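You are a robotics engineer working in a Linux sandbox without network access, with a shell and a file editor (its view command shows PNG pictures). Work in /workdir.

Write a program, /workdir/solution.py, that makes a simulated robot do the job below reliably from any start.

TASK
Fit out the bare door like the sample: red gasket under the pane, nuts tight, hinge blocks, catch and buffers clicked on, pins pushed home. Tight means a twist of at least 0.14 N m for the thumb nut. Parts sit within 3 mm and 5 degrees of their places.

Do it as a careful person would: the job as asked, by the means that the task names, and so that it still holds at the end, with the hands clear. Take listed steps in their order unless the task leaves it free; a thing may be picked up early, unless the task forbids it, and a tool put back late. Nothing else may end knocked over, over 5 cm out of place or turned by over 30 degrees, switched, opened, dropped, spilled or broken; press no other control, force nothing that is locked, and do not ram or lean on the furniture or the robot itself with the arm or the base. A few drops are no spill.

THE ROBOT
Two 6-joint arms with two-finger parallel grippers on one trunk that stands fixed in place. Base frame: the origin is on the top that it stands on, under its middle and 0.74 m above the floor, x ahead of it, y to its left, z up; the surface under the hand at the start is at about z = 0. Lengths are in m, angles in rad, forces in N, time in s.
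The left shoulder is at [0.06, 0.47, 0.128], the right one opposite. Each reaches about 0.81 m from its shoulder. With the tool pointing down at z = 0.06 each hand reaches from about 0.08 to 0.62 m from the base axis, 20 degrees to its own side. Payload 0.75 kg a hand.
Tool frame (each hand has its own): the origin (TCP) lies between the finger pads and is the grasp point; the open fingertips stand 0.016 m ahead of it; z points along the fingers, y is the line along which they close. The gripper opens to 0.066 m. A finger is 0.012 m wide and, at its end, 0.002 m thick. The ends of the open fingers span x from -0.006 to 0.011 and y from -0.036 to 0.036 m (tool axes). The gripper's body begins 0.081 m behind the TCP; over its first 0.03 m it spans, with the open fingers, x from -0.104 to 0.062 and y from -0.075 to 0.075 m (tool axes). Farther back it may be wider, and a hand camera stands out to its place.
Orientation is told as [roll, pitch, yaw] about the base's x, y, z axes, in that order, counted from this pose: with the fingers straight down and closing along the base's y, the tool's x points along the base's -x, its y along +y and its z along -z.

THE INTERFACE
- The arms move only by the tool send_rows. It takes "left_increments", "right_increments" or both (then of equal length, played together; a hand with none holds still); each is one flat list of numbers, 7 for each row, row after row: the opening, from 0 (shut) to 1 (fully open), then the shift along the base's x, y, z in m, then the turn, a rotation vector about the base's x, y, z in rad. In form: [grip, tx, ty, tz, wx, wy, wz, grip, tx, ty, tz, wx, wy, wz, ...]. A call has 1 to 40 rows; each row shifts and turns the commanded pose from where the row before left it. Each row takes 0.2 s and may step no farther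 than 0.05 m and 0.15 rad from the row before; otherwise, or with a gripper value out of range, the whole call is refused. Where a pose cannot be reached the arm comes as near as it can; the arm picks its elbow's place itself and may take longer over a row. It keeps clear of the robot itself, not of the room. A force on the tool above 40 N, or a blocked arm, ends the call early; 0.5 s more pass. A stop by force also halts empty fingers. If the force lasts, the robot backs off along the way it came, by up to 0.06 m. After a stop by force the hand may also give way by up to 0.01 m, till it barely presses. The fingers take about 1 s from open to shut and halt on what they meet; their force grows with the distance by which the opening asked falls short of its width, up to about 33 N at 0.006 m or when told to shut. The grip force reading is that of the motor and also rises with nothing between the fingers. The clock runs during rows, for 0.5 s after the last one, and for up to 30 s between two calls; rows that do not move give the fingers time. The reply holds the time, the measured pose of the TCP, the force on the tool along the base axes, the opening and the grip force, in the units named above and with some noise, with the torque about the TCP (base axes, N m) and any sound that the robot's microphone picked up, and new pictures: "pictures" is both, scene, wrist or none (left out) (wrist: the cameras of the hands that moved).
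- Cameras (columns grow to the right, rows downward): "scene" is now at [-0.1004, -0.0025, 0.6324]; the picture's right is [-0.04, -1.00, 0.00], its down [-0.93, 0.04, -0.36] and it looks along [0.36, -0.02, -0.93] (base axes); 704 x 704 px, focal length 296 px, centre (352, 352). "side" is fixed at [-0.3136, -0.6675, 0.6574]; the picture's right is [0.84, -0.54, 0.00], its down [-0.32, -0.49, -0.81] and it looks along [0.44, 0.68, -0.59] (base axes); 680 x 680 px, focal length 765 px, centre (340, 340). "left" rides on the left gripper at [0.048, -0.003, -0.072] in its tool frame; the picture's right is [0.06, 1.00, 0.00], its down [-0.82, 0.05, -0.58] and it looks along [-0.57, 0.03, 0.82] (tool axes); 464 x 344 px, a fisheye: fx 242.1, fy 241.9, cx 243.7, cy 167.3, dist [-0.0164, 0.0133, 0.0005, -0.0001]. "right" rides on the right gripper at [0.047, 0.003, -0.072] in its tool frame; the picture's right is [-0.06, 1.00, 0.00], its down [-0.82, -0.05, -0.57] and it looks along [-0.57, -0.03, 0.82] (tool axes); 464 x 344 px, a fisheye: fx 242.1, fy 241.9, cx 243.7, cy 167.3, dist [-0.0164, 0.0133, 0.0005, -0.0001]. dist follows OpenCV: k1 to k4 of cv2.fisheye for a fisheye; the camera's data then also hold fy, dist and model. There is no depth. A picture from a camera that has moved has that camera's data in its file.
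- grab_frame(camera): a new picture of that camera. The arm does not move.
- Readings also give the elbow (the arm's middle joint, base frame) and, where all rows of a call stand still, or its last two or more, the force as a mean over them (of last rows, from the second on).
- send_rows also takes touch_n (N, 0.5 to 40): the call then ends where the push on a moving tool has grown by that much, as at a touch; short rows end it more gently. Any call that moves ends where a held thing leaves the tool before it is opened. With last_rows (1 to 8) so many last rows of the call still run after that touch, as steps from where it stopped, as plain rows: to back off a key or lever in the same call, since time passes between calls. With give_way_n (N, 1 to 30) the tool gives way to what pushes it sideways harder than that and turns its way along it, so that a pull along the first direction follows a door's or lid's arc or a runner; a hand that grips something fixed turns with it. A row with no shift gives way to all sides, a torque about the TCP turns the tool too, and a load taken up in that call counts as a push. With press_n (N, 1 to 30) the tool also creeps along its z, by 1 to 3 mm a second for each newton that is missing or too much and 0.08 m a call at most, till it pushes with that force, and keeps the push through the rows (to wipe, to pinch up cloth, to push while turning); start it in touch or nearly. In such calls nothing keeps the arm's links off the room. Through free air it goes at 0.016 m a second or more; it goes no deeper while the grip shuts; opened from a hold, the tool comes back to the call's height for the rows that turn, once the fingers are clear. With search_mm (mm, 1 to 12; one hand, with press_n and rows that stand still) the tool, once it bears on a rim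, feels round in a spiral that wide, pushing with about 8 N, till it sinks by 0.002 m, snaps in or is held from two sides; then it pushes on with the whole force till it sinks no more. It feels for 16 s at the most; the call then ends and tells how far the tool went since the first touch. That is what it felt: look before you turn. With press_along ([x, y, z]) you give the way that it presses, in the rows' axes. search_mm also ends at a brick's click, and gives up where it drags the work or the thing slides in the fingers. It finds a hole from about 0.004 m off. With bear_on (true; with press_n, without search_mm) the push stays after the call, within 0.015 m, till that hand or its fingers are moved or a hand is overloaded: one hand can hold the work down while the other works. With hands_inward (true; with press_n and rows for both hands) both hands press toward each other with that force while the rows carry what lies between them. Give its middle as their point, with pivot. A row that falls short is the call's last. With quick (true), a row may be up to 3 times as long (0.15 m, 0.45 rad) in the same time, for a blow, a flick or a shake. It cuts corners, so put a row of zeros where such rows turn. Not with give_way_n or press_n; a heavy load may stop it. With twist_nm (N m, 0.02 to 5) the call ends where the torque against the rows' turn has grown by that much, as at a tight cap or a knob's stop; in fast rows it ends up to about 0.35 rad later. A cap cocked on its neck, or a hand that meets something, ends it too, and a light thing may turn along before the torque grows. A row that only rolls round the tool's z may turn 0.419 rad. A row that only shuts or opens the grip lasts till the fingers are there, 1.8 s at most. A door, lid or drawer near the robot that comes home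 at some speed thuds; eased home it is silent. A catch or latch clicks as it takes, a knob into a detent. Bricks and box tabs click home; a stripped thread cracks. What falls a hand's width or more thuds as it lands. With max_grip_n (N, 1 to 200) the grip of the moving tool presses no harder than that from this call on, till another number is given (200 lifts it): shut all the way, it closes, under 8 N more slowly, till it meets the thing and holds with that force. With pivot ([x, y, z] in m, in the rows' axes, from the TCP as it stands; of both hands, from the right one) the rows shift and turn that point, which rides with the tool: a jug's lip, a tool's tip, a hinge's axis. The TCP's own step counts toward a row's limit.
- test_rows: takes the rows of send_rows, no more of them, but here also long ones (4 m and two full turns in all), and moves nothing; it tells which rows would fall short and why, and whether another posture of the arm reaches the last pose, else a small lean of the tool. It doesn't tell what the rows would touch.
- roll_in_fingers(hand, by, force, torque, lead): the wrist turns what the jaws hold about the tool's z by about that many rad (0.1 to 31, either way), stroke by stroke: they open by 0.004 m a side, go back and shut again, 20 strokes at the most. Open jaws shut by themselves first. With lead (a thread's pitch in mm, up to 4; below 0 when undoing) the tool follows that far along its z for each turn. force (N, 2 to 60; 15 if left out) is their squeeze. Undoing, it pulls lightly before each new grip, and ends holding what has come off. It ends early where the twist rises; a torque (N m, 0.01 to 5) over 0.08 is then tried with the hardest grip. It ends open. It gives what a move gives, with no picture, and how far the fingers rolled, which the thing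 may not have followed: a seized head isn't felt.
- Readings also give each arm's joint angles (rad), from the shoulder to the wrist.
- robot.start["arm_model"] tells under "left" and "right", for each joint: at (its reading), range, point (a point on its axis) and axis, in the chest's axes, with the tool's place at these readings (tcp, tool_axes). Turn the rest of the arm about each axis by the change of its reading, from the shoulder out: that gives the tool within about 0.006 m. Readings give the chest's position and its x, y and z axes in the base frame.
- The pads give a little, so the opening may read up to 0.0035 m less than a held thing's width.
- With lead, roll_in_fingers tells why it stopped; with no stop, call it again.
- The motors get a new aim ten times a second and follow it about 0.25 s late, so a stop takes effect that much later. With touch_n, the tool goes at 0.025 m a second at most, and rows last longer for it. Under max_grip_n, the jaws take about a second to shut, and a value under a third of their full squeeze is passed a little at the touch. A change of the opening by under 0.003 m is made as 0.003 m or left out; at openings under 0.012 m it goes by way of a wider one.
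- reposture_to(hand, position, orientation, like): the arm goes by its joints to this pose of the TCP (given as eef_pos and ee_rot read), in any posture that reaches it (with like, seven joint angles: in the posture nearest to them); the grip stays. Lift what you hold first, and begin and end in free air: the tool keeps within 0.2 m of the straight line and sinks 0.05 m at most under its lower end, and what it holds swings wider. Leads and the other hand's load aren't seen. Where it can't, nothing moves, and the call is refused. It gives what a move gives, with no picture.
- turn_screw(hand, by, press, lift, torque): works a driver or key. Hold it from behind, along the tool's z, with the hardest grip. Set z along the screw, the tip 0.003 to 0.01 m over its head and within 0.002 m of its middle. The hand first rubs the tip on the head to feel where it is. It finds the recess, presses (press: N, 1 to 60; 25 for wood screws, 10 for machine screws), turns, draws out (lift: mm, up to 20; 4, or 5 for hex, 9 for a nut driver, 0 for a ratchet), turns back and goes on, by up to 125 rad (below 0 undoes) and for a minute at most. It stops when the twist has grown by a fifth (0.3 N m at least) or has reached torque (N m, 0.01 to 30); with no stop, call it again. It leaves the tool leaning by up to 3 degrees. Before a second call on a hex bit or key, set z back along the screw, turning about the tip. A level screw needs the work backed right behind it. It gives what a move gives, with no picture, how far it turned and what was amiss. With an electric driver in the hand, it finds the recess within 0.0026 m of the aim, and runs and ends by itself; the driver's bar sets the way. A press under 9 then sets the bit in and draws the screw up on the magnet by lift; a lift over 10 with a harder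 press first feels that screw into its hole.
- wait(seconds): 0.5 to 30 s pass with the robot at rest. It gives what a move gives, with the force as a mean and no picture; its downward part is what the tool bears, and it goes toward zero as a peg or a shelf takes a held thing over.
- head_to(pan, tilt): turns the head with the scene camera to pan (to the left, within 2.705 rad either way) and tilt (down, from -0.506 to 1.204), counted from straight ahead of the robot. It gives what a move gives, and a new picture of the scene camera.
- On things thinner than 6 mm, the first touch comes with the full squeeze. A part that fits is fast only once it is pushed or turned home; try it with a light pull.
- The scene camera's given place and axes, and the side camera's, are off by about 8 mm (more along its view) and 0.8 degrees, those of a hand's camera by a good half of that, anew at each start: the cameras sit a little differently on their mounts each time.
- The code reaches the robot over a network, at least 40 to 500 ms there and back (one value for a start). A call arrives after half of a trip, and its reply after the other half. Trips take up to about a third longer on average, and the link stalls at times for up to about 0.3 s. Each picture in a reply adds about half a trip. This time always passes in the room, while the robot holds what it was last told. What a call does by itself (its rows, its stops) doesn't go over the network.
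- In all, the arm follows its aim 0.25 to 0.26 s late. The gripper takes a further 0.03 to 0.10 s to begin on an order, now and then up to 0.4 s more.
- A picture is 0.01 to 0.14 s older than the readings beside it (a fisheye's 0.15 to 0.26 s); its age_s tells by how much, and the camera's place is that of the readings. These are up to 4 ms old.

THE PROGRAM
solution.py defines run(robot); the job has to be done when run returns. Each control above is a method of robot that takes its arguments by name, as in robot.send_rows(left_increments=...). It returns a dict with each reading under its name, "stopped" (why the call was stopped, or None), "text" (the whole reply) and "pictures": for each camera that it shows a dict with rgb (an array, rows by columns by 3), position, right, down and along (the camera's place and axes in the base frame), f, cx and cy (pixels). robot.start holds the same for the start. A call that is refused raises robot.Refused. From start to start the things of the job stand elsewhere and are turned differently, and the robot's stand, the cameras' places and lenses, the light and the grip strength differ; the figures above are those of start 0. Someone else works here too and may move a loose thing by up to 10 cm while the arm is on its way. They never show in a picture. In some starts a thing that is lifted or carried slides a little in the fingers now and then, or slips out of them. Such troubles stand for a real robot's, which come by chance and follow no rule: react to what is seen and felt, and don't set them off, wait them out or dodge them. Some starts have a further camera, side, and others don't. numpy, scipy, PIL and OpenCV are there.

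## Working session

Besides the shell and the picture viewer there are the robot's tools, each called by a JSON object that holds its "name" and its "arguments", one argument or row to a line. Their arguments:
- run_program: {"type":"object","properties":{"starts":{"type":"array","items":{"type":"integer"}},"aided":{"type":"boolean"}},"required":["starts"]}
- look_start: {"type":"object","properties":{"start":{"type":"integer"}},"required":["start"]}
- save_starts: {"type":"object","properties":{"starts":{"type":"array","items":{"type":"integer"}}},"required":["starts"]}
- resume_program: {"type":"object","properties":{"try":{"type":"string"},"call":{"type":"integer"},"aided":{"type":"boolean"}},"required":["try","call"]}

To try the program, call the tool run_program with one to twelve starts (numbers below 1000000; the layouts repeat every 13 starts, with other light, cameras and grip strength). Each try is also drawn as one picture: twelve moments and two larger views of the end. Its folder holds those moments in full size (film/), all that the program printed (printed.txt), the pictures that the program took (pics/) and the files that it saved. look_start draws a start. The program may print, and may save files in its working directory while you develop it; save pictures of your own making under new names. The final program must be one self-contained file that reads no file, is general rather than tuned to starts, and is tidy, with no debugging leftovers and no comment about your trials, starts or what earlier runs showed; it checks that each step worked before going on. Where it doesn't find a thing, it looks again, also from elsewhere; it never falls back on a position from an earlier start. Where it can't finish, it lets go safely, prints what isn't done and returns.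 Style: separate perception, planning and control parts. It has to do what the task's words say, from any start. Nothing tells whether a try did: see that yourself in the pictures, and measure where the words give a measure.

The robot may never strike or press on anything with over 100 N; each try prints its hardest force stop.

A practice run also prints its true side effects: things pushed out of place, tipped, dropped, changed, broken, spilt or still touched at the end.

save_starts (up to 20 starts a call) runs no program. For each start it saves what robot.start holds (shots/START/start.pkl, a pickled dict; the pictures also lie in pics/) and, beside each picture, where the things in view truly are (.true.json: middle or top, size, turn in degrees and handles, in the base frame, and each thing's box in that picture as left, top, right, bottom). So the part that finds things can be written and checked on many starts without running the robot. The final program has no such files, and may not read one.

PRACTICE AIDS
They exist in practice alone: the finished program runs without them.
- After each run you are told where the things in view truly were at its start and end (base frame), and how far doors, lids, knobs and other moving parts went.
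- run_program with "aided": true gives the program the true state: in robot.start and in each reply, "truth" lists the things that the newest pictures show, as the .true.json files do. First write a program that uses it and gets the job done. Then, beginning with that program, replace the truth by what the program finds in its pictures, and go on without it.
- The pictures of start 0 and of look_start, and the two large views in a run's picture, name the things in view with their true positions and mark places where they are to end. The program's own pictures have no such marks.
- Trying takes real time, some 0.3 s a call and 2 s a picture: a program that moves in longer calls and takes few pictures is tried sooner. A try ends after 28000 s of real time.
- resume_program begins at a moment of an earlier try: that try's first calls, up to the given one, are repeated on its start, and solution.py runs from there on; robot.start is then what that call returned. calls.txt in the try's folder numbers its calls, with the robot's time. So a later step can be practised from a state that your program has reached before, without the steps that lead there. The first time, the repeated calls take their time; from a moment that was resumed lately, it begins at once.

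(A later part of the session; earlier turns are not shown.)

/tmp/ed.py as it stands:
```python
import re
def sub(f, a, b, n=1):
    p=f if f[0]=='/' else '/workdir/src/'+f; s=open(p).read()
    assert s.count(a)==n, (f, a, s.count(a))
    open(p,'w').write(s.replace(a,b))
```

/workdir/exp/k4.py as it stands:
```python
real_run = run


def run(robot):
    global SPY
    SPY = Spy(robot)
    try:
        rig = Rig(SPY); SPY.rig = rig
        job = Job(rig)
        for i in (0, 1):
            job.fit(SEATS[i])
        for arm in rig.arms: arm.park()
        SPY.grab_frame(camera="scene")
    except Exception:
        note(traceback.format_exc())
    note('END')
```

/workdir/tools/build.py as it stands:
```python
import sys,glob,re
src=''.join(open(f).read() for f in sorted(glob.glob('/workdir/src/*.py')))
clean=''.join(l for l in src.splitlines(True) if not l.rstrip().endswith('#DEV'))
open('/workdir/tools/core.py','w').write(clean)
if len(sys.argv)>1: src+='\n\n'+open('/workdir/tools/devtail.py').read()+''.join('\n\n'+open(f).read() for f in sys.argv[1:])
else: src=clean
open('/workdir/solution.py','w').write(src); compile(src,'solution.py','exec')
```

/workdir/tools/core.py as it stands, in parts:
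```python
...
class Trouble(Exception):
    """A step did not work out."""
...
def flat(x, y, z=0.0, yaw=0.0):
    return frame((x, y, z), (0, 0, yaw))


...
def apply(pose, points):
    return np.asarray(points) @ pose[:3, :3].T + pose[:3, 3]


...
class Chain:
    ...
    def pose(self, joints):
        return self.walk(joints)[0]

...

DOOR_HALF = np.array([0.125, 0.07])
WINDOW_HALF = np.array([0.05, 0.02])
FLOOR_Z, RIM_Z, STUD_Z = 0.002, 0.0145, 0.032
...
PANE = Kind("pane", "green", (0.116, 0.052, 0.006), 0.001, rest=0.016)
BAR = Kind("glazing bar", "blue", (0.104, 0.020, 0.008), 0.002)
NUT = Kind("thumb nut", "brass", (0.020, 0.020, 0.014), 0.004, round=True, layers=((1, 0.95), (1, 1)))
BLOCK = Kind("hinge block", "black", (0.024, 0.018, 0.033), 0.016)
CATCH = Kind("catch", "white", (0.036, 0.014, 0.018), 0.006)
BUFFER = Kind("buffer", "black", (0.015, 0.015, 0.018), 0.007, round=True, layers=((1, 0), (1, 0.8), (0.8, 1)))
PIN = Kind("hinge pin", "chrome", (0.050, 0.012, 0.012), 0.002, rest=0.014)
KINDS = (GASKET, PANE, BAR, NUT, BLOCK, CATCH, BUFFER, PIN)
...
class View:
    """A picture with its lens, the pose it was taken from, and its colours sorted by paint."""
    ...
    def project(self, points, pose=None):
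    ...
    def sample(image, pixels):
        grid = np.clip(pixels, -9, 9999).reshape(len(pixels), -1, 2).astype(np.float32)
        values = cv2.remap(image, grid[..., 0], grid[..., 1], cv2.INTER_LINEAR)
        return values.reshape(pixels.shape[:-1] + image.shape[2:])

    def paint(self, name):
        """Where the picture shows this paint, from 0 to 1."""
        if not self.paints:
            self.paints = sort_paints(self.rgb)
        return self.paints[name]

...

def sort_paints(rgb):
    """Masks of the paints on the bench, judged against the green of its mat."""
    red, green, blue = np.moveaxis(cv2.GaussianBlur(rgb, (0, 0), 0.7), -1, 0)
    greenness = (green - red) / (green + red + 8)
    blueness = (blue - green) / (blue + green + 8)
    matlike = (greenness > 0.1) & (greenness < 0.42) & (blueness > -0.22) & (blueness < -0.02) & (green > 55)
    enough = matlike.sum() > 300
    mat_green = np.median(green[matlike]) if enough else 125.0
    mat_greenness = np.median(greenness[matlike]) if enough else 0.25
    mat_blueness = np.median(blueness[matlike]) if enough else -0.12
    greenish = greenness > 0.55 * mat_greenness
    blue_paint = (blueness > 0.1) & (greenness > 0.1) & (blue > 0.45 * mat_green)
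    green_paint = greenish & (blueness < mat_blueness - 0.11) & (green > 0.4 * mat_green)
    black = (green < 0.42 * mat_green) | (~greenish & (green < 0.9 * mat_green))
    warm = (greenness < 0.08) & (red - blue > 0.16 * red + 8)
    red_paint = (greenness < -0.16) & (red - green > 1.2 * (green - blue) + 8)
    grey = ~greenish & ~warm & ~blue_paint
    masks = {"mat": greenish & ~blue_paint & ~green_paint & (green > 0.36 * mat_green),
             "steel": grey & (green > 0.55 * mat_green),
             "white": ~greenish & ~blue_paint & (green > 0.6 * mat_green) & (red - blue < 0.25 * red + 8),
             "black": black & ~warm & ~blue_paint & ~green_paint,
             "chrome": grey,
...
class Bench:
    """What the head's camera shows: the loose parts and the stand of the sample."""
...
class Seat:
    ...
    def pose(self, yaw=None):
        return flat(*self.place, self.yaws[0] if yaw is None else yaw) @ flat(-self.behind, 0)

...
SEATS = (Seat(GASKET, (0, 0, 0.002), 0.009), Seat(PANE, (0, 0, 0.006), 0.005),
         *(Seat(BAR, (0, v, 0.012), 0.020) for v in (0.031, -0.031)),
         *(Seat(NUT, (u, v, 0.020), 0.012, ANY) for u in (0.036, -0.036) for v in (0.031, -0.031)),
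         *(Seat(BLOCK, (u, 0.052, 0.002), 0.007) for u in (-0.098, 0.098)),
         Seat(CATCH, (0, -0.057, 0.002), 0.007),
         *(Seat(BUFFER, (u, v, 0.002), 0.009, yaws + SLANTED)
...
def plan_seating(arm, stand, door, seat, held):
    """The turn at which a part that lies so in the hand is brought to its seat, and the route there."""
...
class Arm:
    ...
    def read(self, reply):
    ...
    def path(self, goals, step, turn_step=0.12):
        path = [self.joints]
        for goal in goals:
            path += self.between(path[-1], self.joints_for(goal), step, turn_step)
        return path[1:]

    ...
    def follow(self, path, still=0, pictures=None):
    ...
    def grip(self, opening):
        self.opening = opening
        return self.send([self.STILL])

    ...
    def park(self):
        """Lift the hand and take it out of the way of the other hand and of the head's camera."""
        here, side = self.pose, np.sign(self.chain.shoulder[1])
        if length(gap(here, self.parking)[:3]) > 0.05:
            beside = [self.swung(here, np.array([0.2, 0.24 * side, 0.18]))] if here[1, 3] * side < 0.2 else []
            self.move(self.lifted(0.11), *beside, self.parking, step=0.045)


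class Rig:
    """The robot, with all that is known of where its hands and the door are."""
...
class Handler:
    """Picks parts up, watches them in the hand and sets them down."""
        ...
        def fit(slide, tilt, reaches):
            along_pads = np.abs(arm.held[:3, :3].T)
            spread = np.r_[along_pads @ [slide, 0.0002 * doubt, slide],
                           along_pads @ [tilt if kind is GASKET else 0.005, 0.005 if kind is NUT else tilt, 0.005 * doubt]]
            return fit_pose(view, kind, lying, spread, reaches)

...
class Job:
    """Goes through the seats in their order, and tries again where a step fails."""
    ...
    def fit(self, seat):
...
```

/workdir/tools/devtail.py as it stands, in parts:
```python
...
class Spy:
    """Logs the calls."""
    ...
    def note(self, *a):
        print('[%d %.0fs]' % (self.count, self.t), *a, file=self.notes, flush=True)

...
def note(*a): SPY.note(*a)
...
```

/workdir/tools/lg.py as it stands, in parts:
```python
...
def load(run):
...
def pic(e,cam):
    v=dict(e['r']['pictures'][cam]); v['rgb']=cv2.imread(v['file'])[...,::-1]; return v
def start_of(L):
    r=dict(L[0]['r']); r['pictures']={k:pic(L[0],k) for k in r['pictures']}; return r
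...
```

View /workdir/view/a.png

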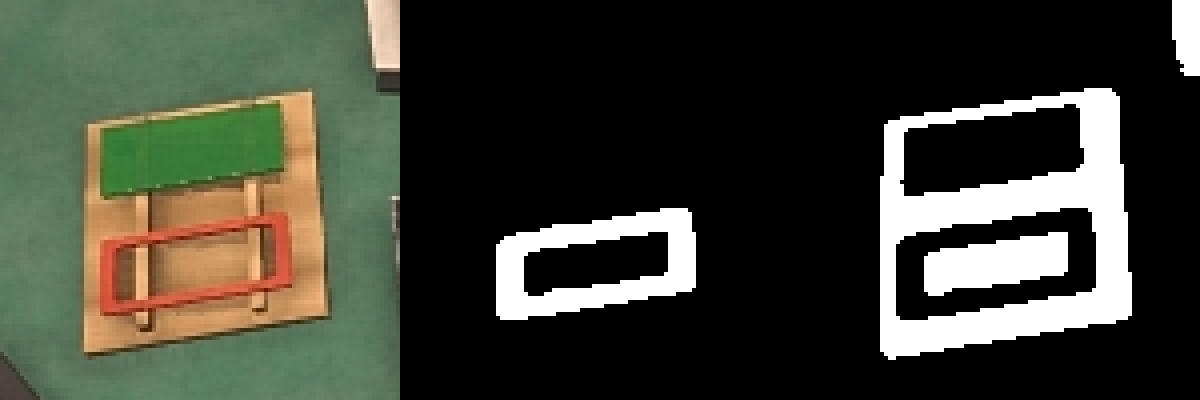

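```bash
cd /workdir && ls shots | wc -l && ls runs | wc -l && ls tools && cat > /tmp/w1.py <<'E'
import sys; sys.path.insert(0,'/workdir/tools')
from lg import *
import json
seen={}
for d in sorted(glob.glob('/workdir/runs/01[0-9]_start*')):
    if os.path.exists(d+'/log.pkl'): seen[int(d.split('start')[1])]=os.path.basename(d)
print(sorted(seen))
for s,run in sorted(seen.items()):
    L=load(run); st=start_of(L); idx={e['n']:k for k,e in enumerate(L)}
    k=[i for i,e in enumerate(L) if i and 'scene' in e['r']['pictures']][0]
    p=pic(L[k],'scene'); v=View(p)
    T=[t for t in L[k]['r']['truth'] if 'door' in t['name']][0]
    door=flat(*T['centre'][:2],0,np.radians(T['yaw']))
    pts=apply(door,[(u,w,0.002) for u in (-.08,-.07,.07,.08) for w in np.linspace(-.04,.03,8)])
    steel=np.median(v.sample(v.rgb,v.project(pts)),0)
    mat=np.median(v.rgb[v.paint('mat')>0],0)
    print(s,'mat',mat,'r/g b/g %.3f %.3f'%(mat[0]/mat[1],mat[2]/mat[1]),'steel',steel,'%.3f %.3f'%(steel[0]/steel[1],steel[2]/steel[1]),' ratio %.3f %.3f'%(mat[0]/mat[1]/steel[0]*steel[1],mat[2]/mat[1]/steel[2]*steel[1]))
E
./py /tmp/w1.py
```

```text
20
104
__pycache__
build.py
core.py
devtail.py
doormoves.py
events.py
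held.py
kin.py
layouts.py
lg.py
lint.py
mont.py
moves.py
nuts.py
paintview.py
pics.py
pinviews.py
probe.py
refit.py
vis.py
[0, 1, 2, 3, 4, 5, 20, 21, 22, 23, 24, 26, 27, 29, 30, 31, 32, 38, 40, 41, 42, 43, 44, 45, 46, 47, 48, 49, 50, 51, 53, 55, 57, 61]
0 mat [  88.0  137.0  114.0] r/g b/g 0.642 0.832 steel [ 170.4  177.2  178.1] 0.961 1.005  ratio 0.668 0.828
1 mat [  69.0  107.0   92.0] r/g b/g 0.645 0.860 steel [ 146.2  149.8  154.4] 0.976 1.031  ratio 0.661 0.834
2 mat [  88.0  134.0  112.0] r/g b/g 0.657 0.836 steel [ 191.8  195.7  196.3] 0.980 1.003  ratio 0.670 0.833
3 mat [  97.0  145.0  122.0] r/g b/g 0.669 0.841 steel [ 205.2  206.1  206.5] 0.996 1.002  ratio 0.672 0.840
4 mat [  82.0  130.0  108.0] r/g b/g 0.631 0.831 steel [ 189.6  198.9  199.1] 0.953 1.001  ratio 0.662 0.830
5 mat [  86.0  126.0  102.0] r/g b/g 0.683 0.810 steel [ 200.6  196.4  191.9] 1.021 0.977  ratio 0.668 0.829
20 mat [  90.0  135.0  109.0] r/g b/g 0.667 0.807 steel [ 177.5  179.9  176.4] 0.986 0.981  ratio 0.676 0.823
21 mat [  80.0  123.0  102.0] r/g b/g 0.650 0.829 steel [ 168.3  170.9  171.0] 0.985 1.001  ratio 0.660 0.828
22 mat [  87.0  134.0  112.0] r/g b/g 0.649 0.836 steel [ 192.2  198.7  200.0] 0.967 1.006  ratio 0.671 0.830
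23 mat [  87.0  132.0  109.0] r/g b/g 0.659 0.826 steel [ 189.1  192.9  191.9] 0.980 0.995  ratio 0.672 0.830
24 mat [  83.0  127.0  105.0] r/g b/g 0.654 0.827 steel [ 190.5  194.4  192.7] 0.980 0.991  ratio 0.667 0.834
26 mat [  89.0  133.0  104.0] r/g b/g 0.669 0.782 steel [ 189.3  188.5  179.7] 1.004 0.953  ratio 0.667 0.820
27 mat [  81.0  126.0  104.0] r/g b/g 0.643 0.825 steel [ 175.9  182.3  181.5] 0.965 0.996  ratio 0.666 0.829
29 mat [  91.0  138.0  116.0] r/g b/g 0.659 0.841 steel [ 198.6  200.0  202.0] 0.993 1.010  ratio 0.664 0.832
30 mat [  81.0  123.0  100.0] r/g b/g 0.659 0.813 steel [ 194.7  195.6  192.7] 0.995 0.985  ratio 0.662 0.825
31 mat [  90.0  141.0  119.0] r/g b/g 0.638 0.844 steel [ 214.8  226.6  227.4] 0.948 1.004  ratio 0.673 0.841
32 mat [  88.0  133.0  110.0] r/g b/g 0.662 0.827 steel [ 192.4  193.8  194.3] 0.993 1.002  ratio 0.667 0.825
38 mat [  82.0  132.0  112.0] r/g b/g 0.621 0.848 steel [ 172.3  184.3  187.9] 0.935 1.019  ratio 0.665 0.832
40 mat [  84.0  131.0  107.0] r/g b/g 0.641 0.817 steel [ 178.0  186.8  184.5] 0.953 0.988  ratio 0.673 0.827
41 mat [  94.0  144.0  118.0] r/g b/g 0.653 0.819 steel [ 211.1  213.6  210.6] 0.988 0.986  ratio 0.661 0.831
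42 mat [  86.0  129.0  105.0] r/g b/g 0.667 0.814 steel [ 181.5  183.0  177.5] 0.992 0.970  ratio 0.672 0.839
43 mat [  78.0  126.0  108.0] r/g b/g 0.619 0.857 steel [ 186.3  197.6  204.4] 0.943 1.035  ratio 0.656 0.828
44 mat [  84.0  127.0  105.0] r/g b/g 0.661 0.827 steel [ 207.0  207.7  207.8] 0.997 1.001  ratio 0.664 0.826
45 mat [  88.0  138.0  117.0] r/g b/g 0.638 0.848 steel [ 188.4  198.4  202.7] 0.950 1.022  ratio 0.672 0.830
46 mat [  92.0  123.0   95.0] r/g b/g 0.748 0.772 steel [ 181.8  163.4  153.1] 1.112 0.937  ratio 0.672 0.825
47 mat [  90.0  138.0  114.0] r/g b/g 0.652 0.826 steel [ 185.9  191.9  189.4] 0.969 0.987  ratio 0.673 0.837
48 mat [  82.0  132.0  115.0] r/g b/g 0.621 0.871 steel [ 172.3  185.2  193.0] 0.930 1.042  ratio 0.668 0.836
49 mat [  87.0  133.0  110.0] r/g b/g 0.654 0.827 steel [ 190.4  192.4  192.5] 0.990 1.000  ratio 0.661 0.827
50 mat [  88.0  132.0  108.0] r/g b/g 0.667 0.818 steel [ 203.0  203.1  200.3] 1.000 0.986  ratio 0.667 0.829
51 mat [  88.0  135.0  114.0] r/g b/g 0.652 0.844 steel [ 181.0  186.3  188.7] 0.971 1.013  ratio 0.671 0.833
53 mat [  90.0  137.0  115.0] r/g b/g 0.657 0.839 steel [ 194.9  197.5  198.8] 0.987 1.006  ratio 0.666 0.834
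55 mat [  88.0  128.0  105.0] r/g b/g 0.688 0.820 steel [ 195.8  193.5  191.5] 1.012 0.990  ratio 0.679 0.829
57 mat [  93.0  139.0  111.0] r/g b/g 0.669 0.799 steel [ 221.9  222.1  213.4] 0.999 0.961  ratio 0.670 0.831
61 mat [  99.0  139.0  109.0] r/g b/g 0.712 0.784 steel [ 205.6  195.7  186.3] 1.051 0.952  ratio 0.678 0.824
```

```bash
cd /workdir && cp tools/core.py /tmp/core_old.py && cat > /tmp/e21.py <<'E'
import sys; sys.path.insert(0,'/tmp')
from ed import sub
s=open('/workdir/src/20_view.py').read()
a=s.index('def sort_paints(rgb):'); b=s.index('    black = (green < 0.42')
s=s[:a]+'''def hues(rgb):
    """How much greener than red, and how much bluer than green, each pixel is."""
    red, green, blue = np.moveaxis(rgb, -1, 0)
    return (green - red) / (green + red + 8), (blue - green) / (blue + green + 8)


def sort_paints(rgb):
    """Masks of the paints on the bench. Its green mat tells the picture's brightness and colour cast."""
    rgb = cv2.GaussianBlur(rgb, (0, 0), 0.7)
    greenness, blueness = hues(rgb)
    matlike = (greenness > 0.08) & (greenness < 0.42) & (blueness > -0.22) & (blueness < -0.01) & (rgb[..., 1] > 55)
    mat = np.median(rgb[matlike], 0) if matlike.sum() > 300 else 125 * MAT_COLOUR
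    mat_green = mat[1]
    rgb = np.minimum(rgb * (MAT_COLOUR * mat_green / mat).astype(np.float32), 255)
    (red, green, blue), (greenness, blueness) = np.moveaxis(rgb, -1, 0), hues(rgb)
    greenish = greenness > 0.111
    blue_paint = (blueness > 0.1) & (greenness > 0.1) & (blue > 0.45 * mat_green)
    green_paint = greenish & (blueness < -0.2) & (green > 0.4 * mat_green)
'''+s[b:]
open('/workdir/src/20_view.py','w').write(s)
sub('10_base.py','''DOOR_HALF = np.array([0.125, 0.07])
''','''MAT_COLOUR = np.array([0.655, 1, 0.83])
DOOR_HALF = np.array([0.125, 0.07])
''')
E
python3 /tmp/e21.py && python3 tools/build.py exp/k4.py && cat > /tmp/w2.py <<'E'
import sys; sys.path.insert(0,'/workdir/tools'); sys.path.insert(0,'/tmp')
from lg import *
import core, core_old
from collections import Counter
seen={}
for d in sorted(glob.glob('/workdir/runs/01[0-9]_start*')):
    if os.path.exists(d+'/log.pkl'): seen[int(d.split('start')[1])]=os.path.basename(d)
want={'gasket':1,'pane':1,'glazing bar':2,'thumb nut':4,'hinge block':2,'catch':1,'buffer':4,'hinge pin':2}
g=np.array(eval(sys.argv[1]))
for s,run in sorted(seen.items()):
    L=load(run)
    k=[i for i,e in enumerate(L) if i and 'scene' in e['r']['pictures']][0]
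    p=pic(L[k],'scene'); p['rgb']=np.clip(p['rgb']*g,0,255).astype(np.uint8)
    T=[t for t in L[k]['r']['truth'] if 'door' in t['name']][0]
    door=flat(*T['centre'][:2],0,np.radians(T['yaw']))
    out=[]
    for m in (core_old,core):
        try:
            B=m.Bench(p,door); c=Counter(q.kind.name for q in B.parts)
            out.append(' '.join('%s%+d'%(k[-6:],c[k]-n) for k,n in want.items() if c[k]!=n)+(' stand %.0f'%(B.stand[0]*1e3) if abs(B.stand[0]-.358)>.01 else ''))
        except Exception as ex: out.append(repr(ex)[:30])
    if any(out): print(s,'OLD',out[0],'| NEW',out[1],flush=True)
E
(./py /tmp/w2.py "[1,1,1]" > /tmp/w2a.txt 2>&1 & ./py /tmp/w2.py "[0.9,1,1.08]" > /tmp/w2b.txt 2>&1; wait); cat /tmp/w2a.txt; echo; cat /tmp/w2b.txt
```

```text
20 OLD  block-2 | NEW  block-2
46 OLD gasket-1 mb nut-3  block-2 | NEW  block-1

1 OLD  stand 252 | NEW 
3 OLD pane-1 | NEW 
4 OLD  stand 214 | NEW 
5 OLD catch+1 | NEW 
20 OLD  | NEW  block-1
21 OLD  stand 262 | NEW 
22 OLD  stand 270 | NEW 
31 OLD  stand 212 | NEW 
38 OLD  stand 252 | NEW 
41 OLD catch+1 | NEW 
43 OLD  stand 218 | NEW 
45 OLD  stand 254 | NEW 
46 OLD  block-1 | NEW  block-1
48 OLD ge pin-2 stand 252 | NEW 
51 OLD catch+1 stand 254 | NEW 
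```

```bash
cd /workdir && sed -n '/class Spy/,$p' tools/devtail.py | head -50; cat tools/build.py | head -30
```

```text
class Spy:
    """Logs the calls."""
    def __init__(self, robot):
        self.inner, self.start, self.Refused = robot, robot.start, robot.Refused
        self.count, self.rig, self.t, self.truth, self.tag = 0, None, robot.start.get('t', 0), robot.start.get('truth'), ''
        self.file = open('log.pkl', 'wb'); self.notes = open('notes.txt', 'w')
        self.dump(dict(n=0, name='start', r=self.strip(robot.start)))

    def strip(self, r):
        r = dict(r)
        r['pictures'] = {k: {a: b for a, b in v.items() if a != 'rgb'} for k, v in (r.get('pictures') or {}).items()}
        return r

    def dump(self, e):
        pickle.dump(e, self.file); self.file.flush()

    def note(self, *a):
        print('[%d %.0fs]' % (self.count, self.t), *a, file=self.notes, flush=True)

    def __getattr__(self, name):
        f = getattr(self.inner, name)
        def call(**kw):
            self.count += 1
            pre = None
            if self.rig:
                c = self.rig.calibration
                pre = dict(state=c.state.copy(), cov=c.covariance.astype(np.float64).copy(), window=c.window_open,
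                           joints={s: a.joints.copy() for s, a in ((a.side, a) for a in self.rig.arms)},
                           slack={a.side: a.slack.copy() for a in self.rig.arms}, held={a.side: None if a.grasp is None else (a.grasp.kind.name, a.held.copy()) for a in self.rig.arms})
            try:
                r = f(**kw)
            except self.Refused as e:
                self.note('REFUSED', name, str(e)[:300]); raise
            self.t = r.get('t', self.t)
            if r.get('truth'): self.truth = r['truth']
            self.dump(dict(n=self.count, name=name, kw=kw, r=self.strip(r), pre=pre, tag=self.tag))
            extra = [l for l in r.get('text', '').split('\n') if not re.match(r'(t:|left_|right_|left joints|right joints|chest|head pan|taken|every row|picture|stops so far)', l)]
            if r.get('stopped') or (extra and name != 'test_rows'):
                self.note('  >', name, 'STOP:' + str(r['stopped'])[:200] if r.get('stopped') else '', ' | '.join(extra)[:400])
            return r
        return call


SPY = None
def note(*a): SPY.note(*a)
def fs(f): return 'NONE' if not f else 'sur %.0f share %.2f %s' % (f.surprise, f.share, ' '.join('%d/%d' % x for x in zip(f.support, f.shown) if x[1] or x[0]))
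import sys,glob,re
src=''.join(open(f).read() for f in sorted(glob.glob('/workdir/src/*.py')))
clean=''.join(l for l in src.splitlines(True) if not l.rstrip().endswith('#DEV'))
open('/workdir/tools/core.py','w').write(clean)
if len(sys.argv)>1: src+='\n\n'+open('/workdir/tools/devtail.py').read()+''.join('\n\n'+open(f).read() for f in sys.argv[1:])
else: src=clean
open('/workdir/solution.py','w').write(src); compile(src,'solution.py','exec')
```

```bash
cd /workdir && cat > exp/k5.py <<'E'
real_run = run
real_present = Handler.present


def dropping_present(self, arm, seat, short):
    if not getattr(self, 'dropped', False):
        self.dropped = True
        plan = plan_seating(arm, self.stand, self.calibration.door, seat, arm.held)
        if plan:
            path = arm.path(plan[1], 0.012)
            k = int(RNG.uniform(0.1, 1) * len(path))
            arm.follow(path[:k + 1][::-1][::3][::-1])
            note('TEST DROP', seat.kind.name, 'at', arm.pose[:3, 3] * 1e3)
            arm.grip(arm.grasp.width + 0.012)
            arm.grip(0)
            raise Trouble('test drop')
    return real_present(self, arm, seat, short)


Handler.present = dropping_present


def run(robot):
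    global SPY, RNG
    SPY = Spy(robot)
    RNG = np.random.default_rng(int(abs(robot.start['left_eef_pos'][0] * 1e4 + robot.start['right_eef_pos'][1] * 1e7)))
    try:
        rig = Rig(SPY); SPY.rig = rig
        job = Job(rig)
        Job.TRIES = 8
        for i in (0, 1, 2, 3):
            job.fit(SEATS[i])
        for arm in rig.arms: arm.park()
        SPY.grab_frame(camera="scene")
    except Exception:
        note(traceback.format_exc())
    note('END')
E
python3 tools/build.py exp/k5.py
```

```text
(no output)
```

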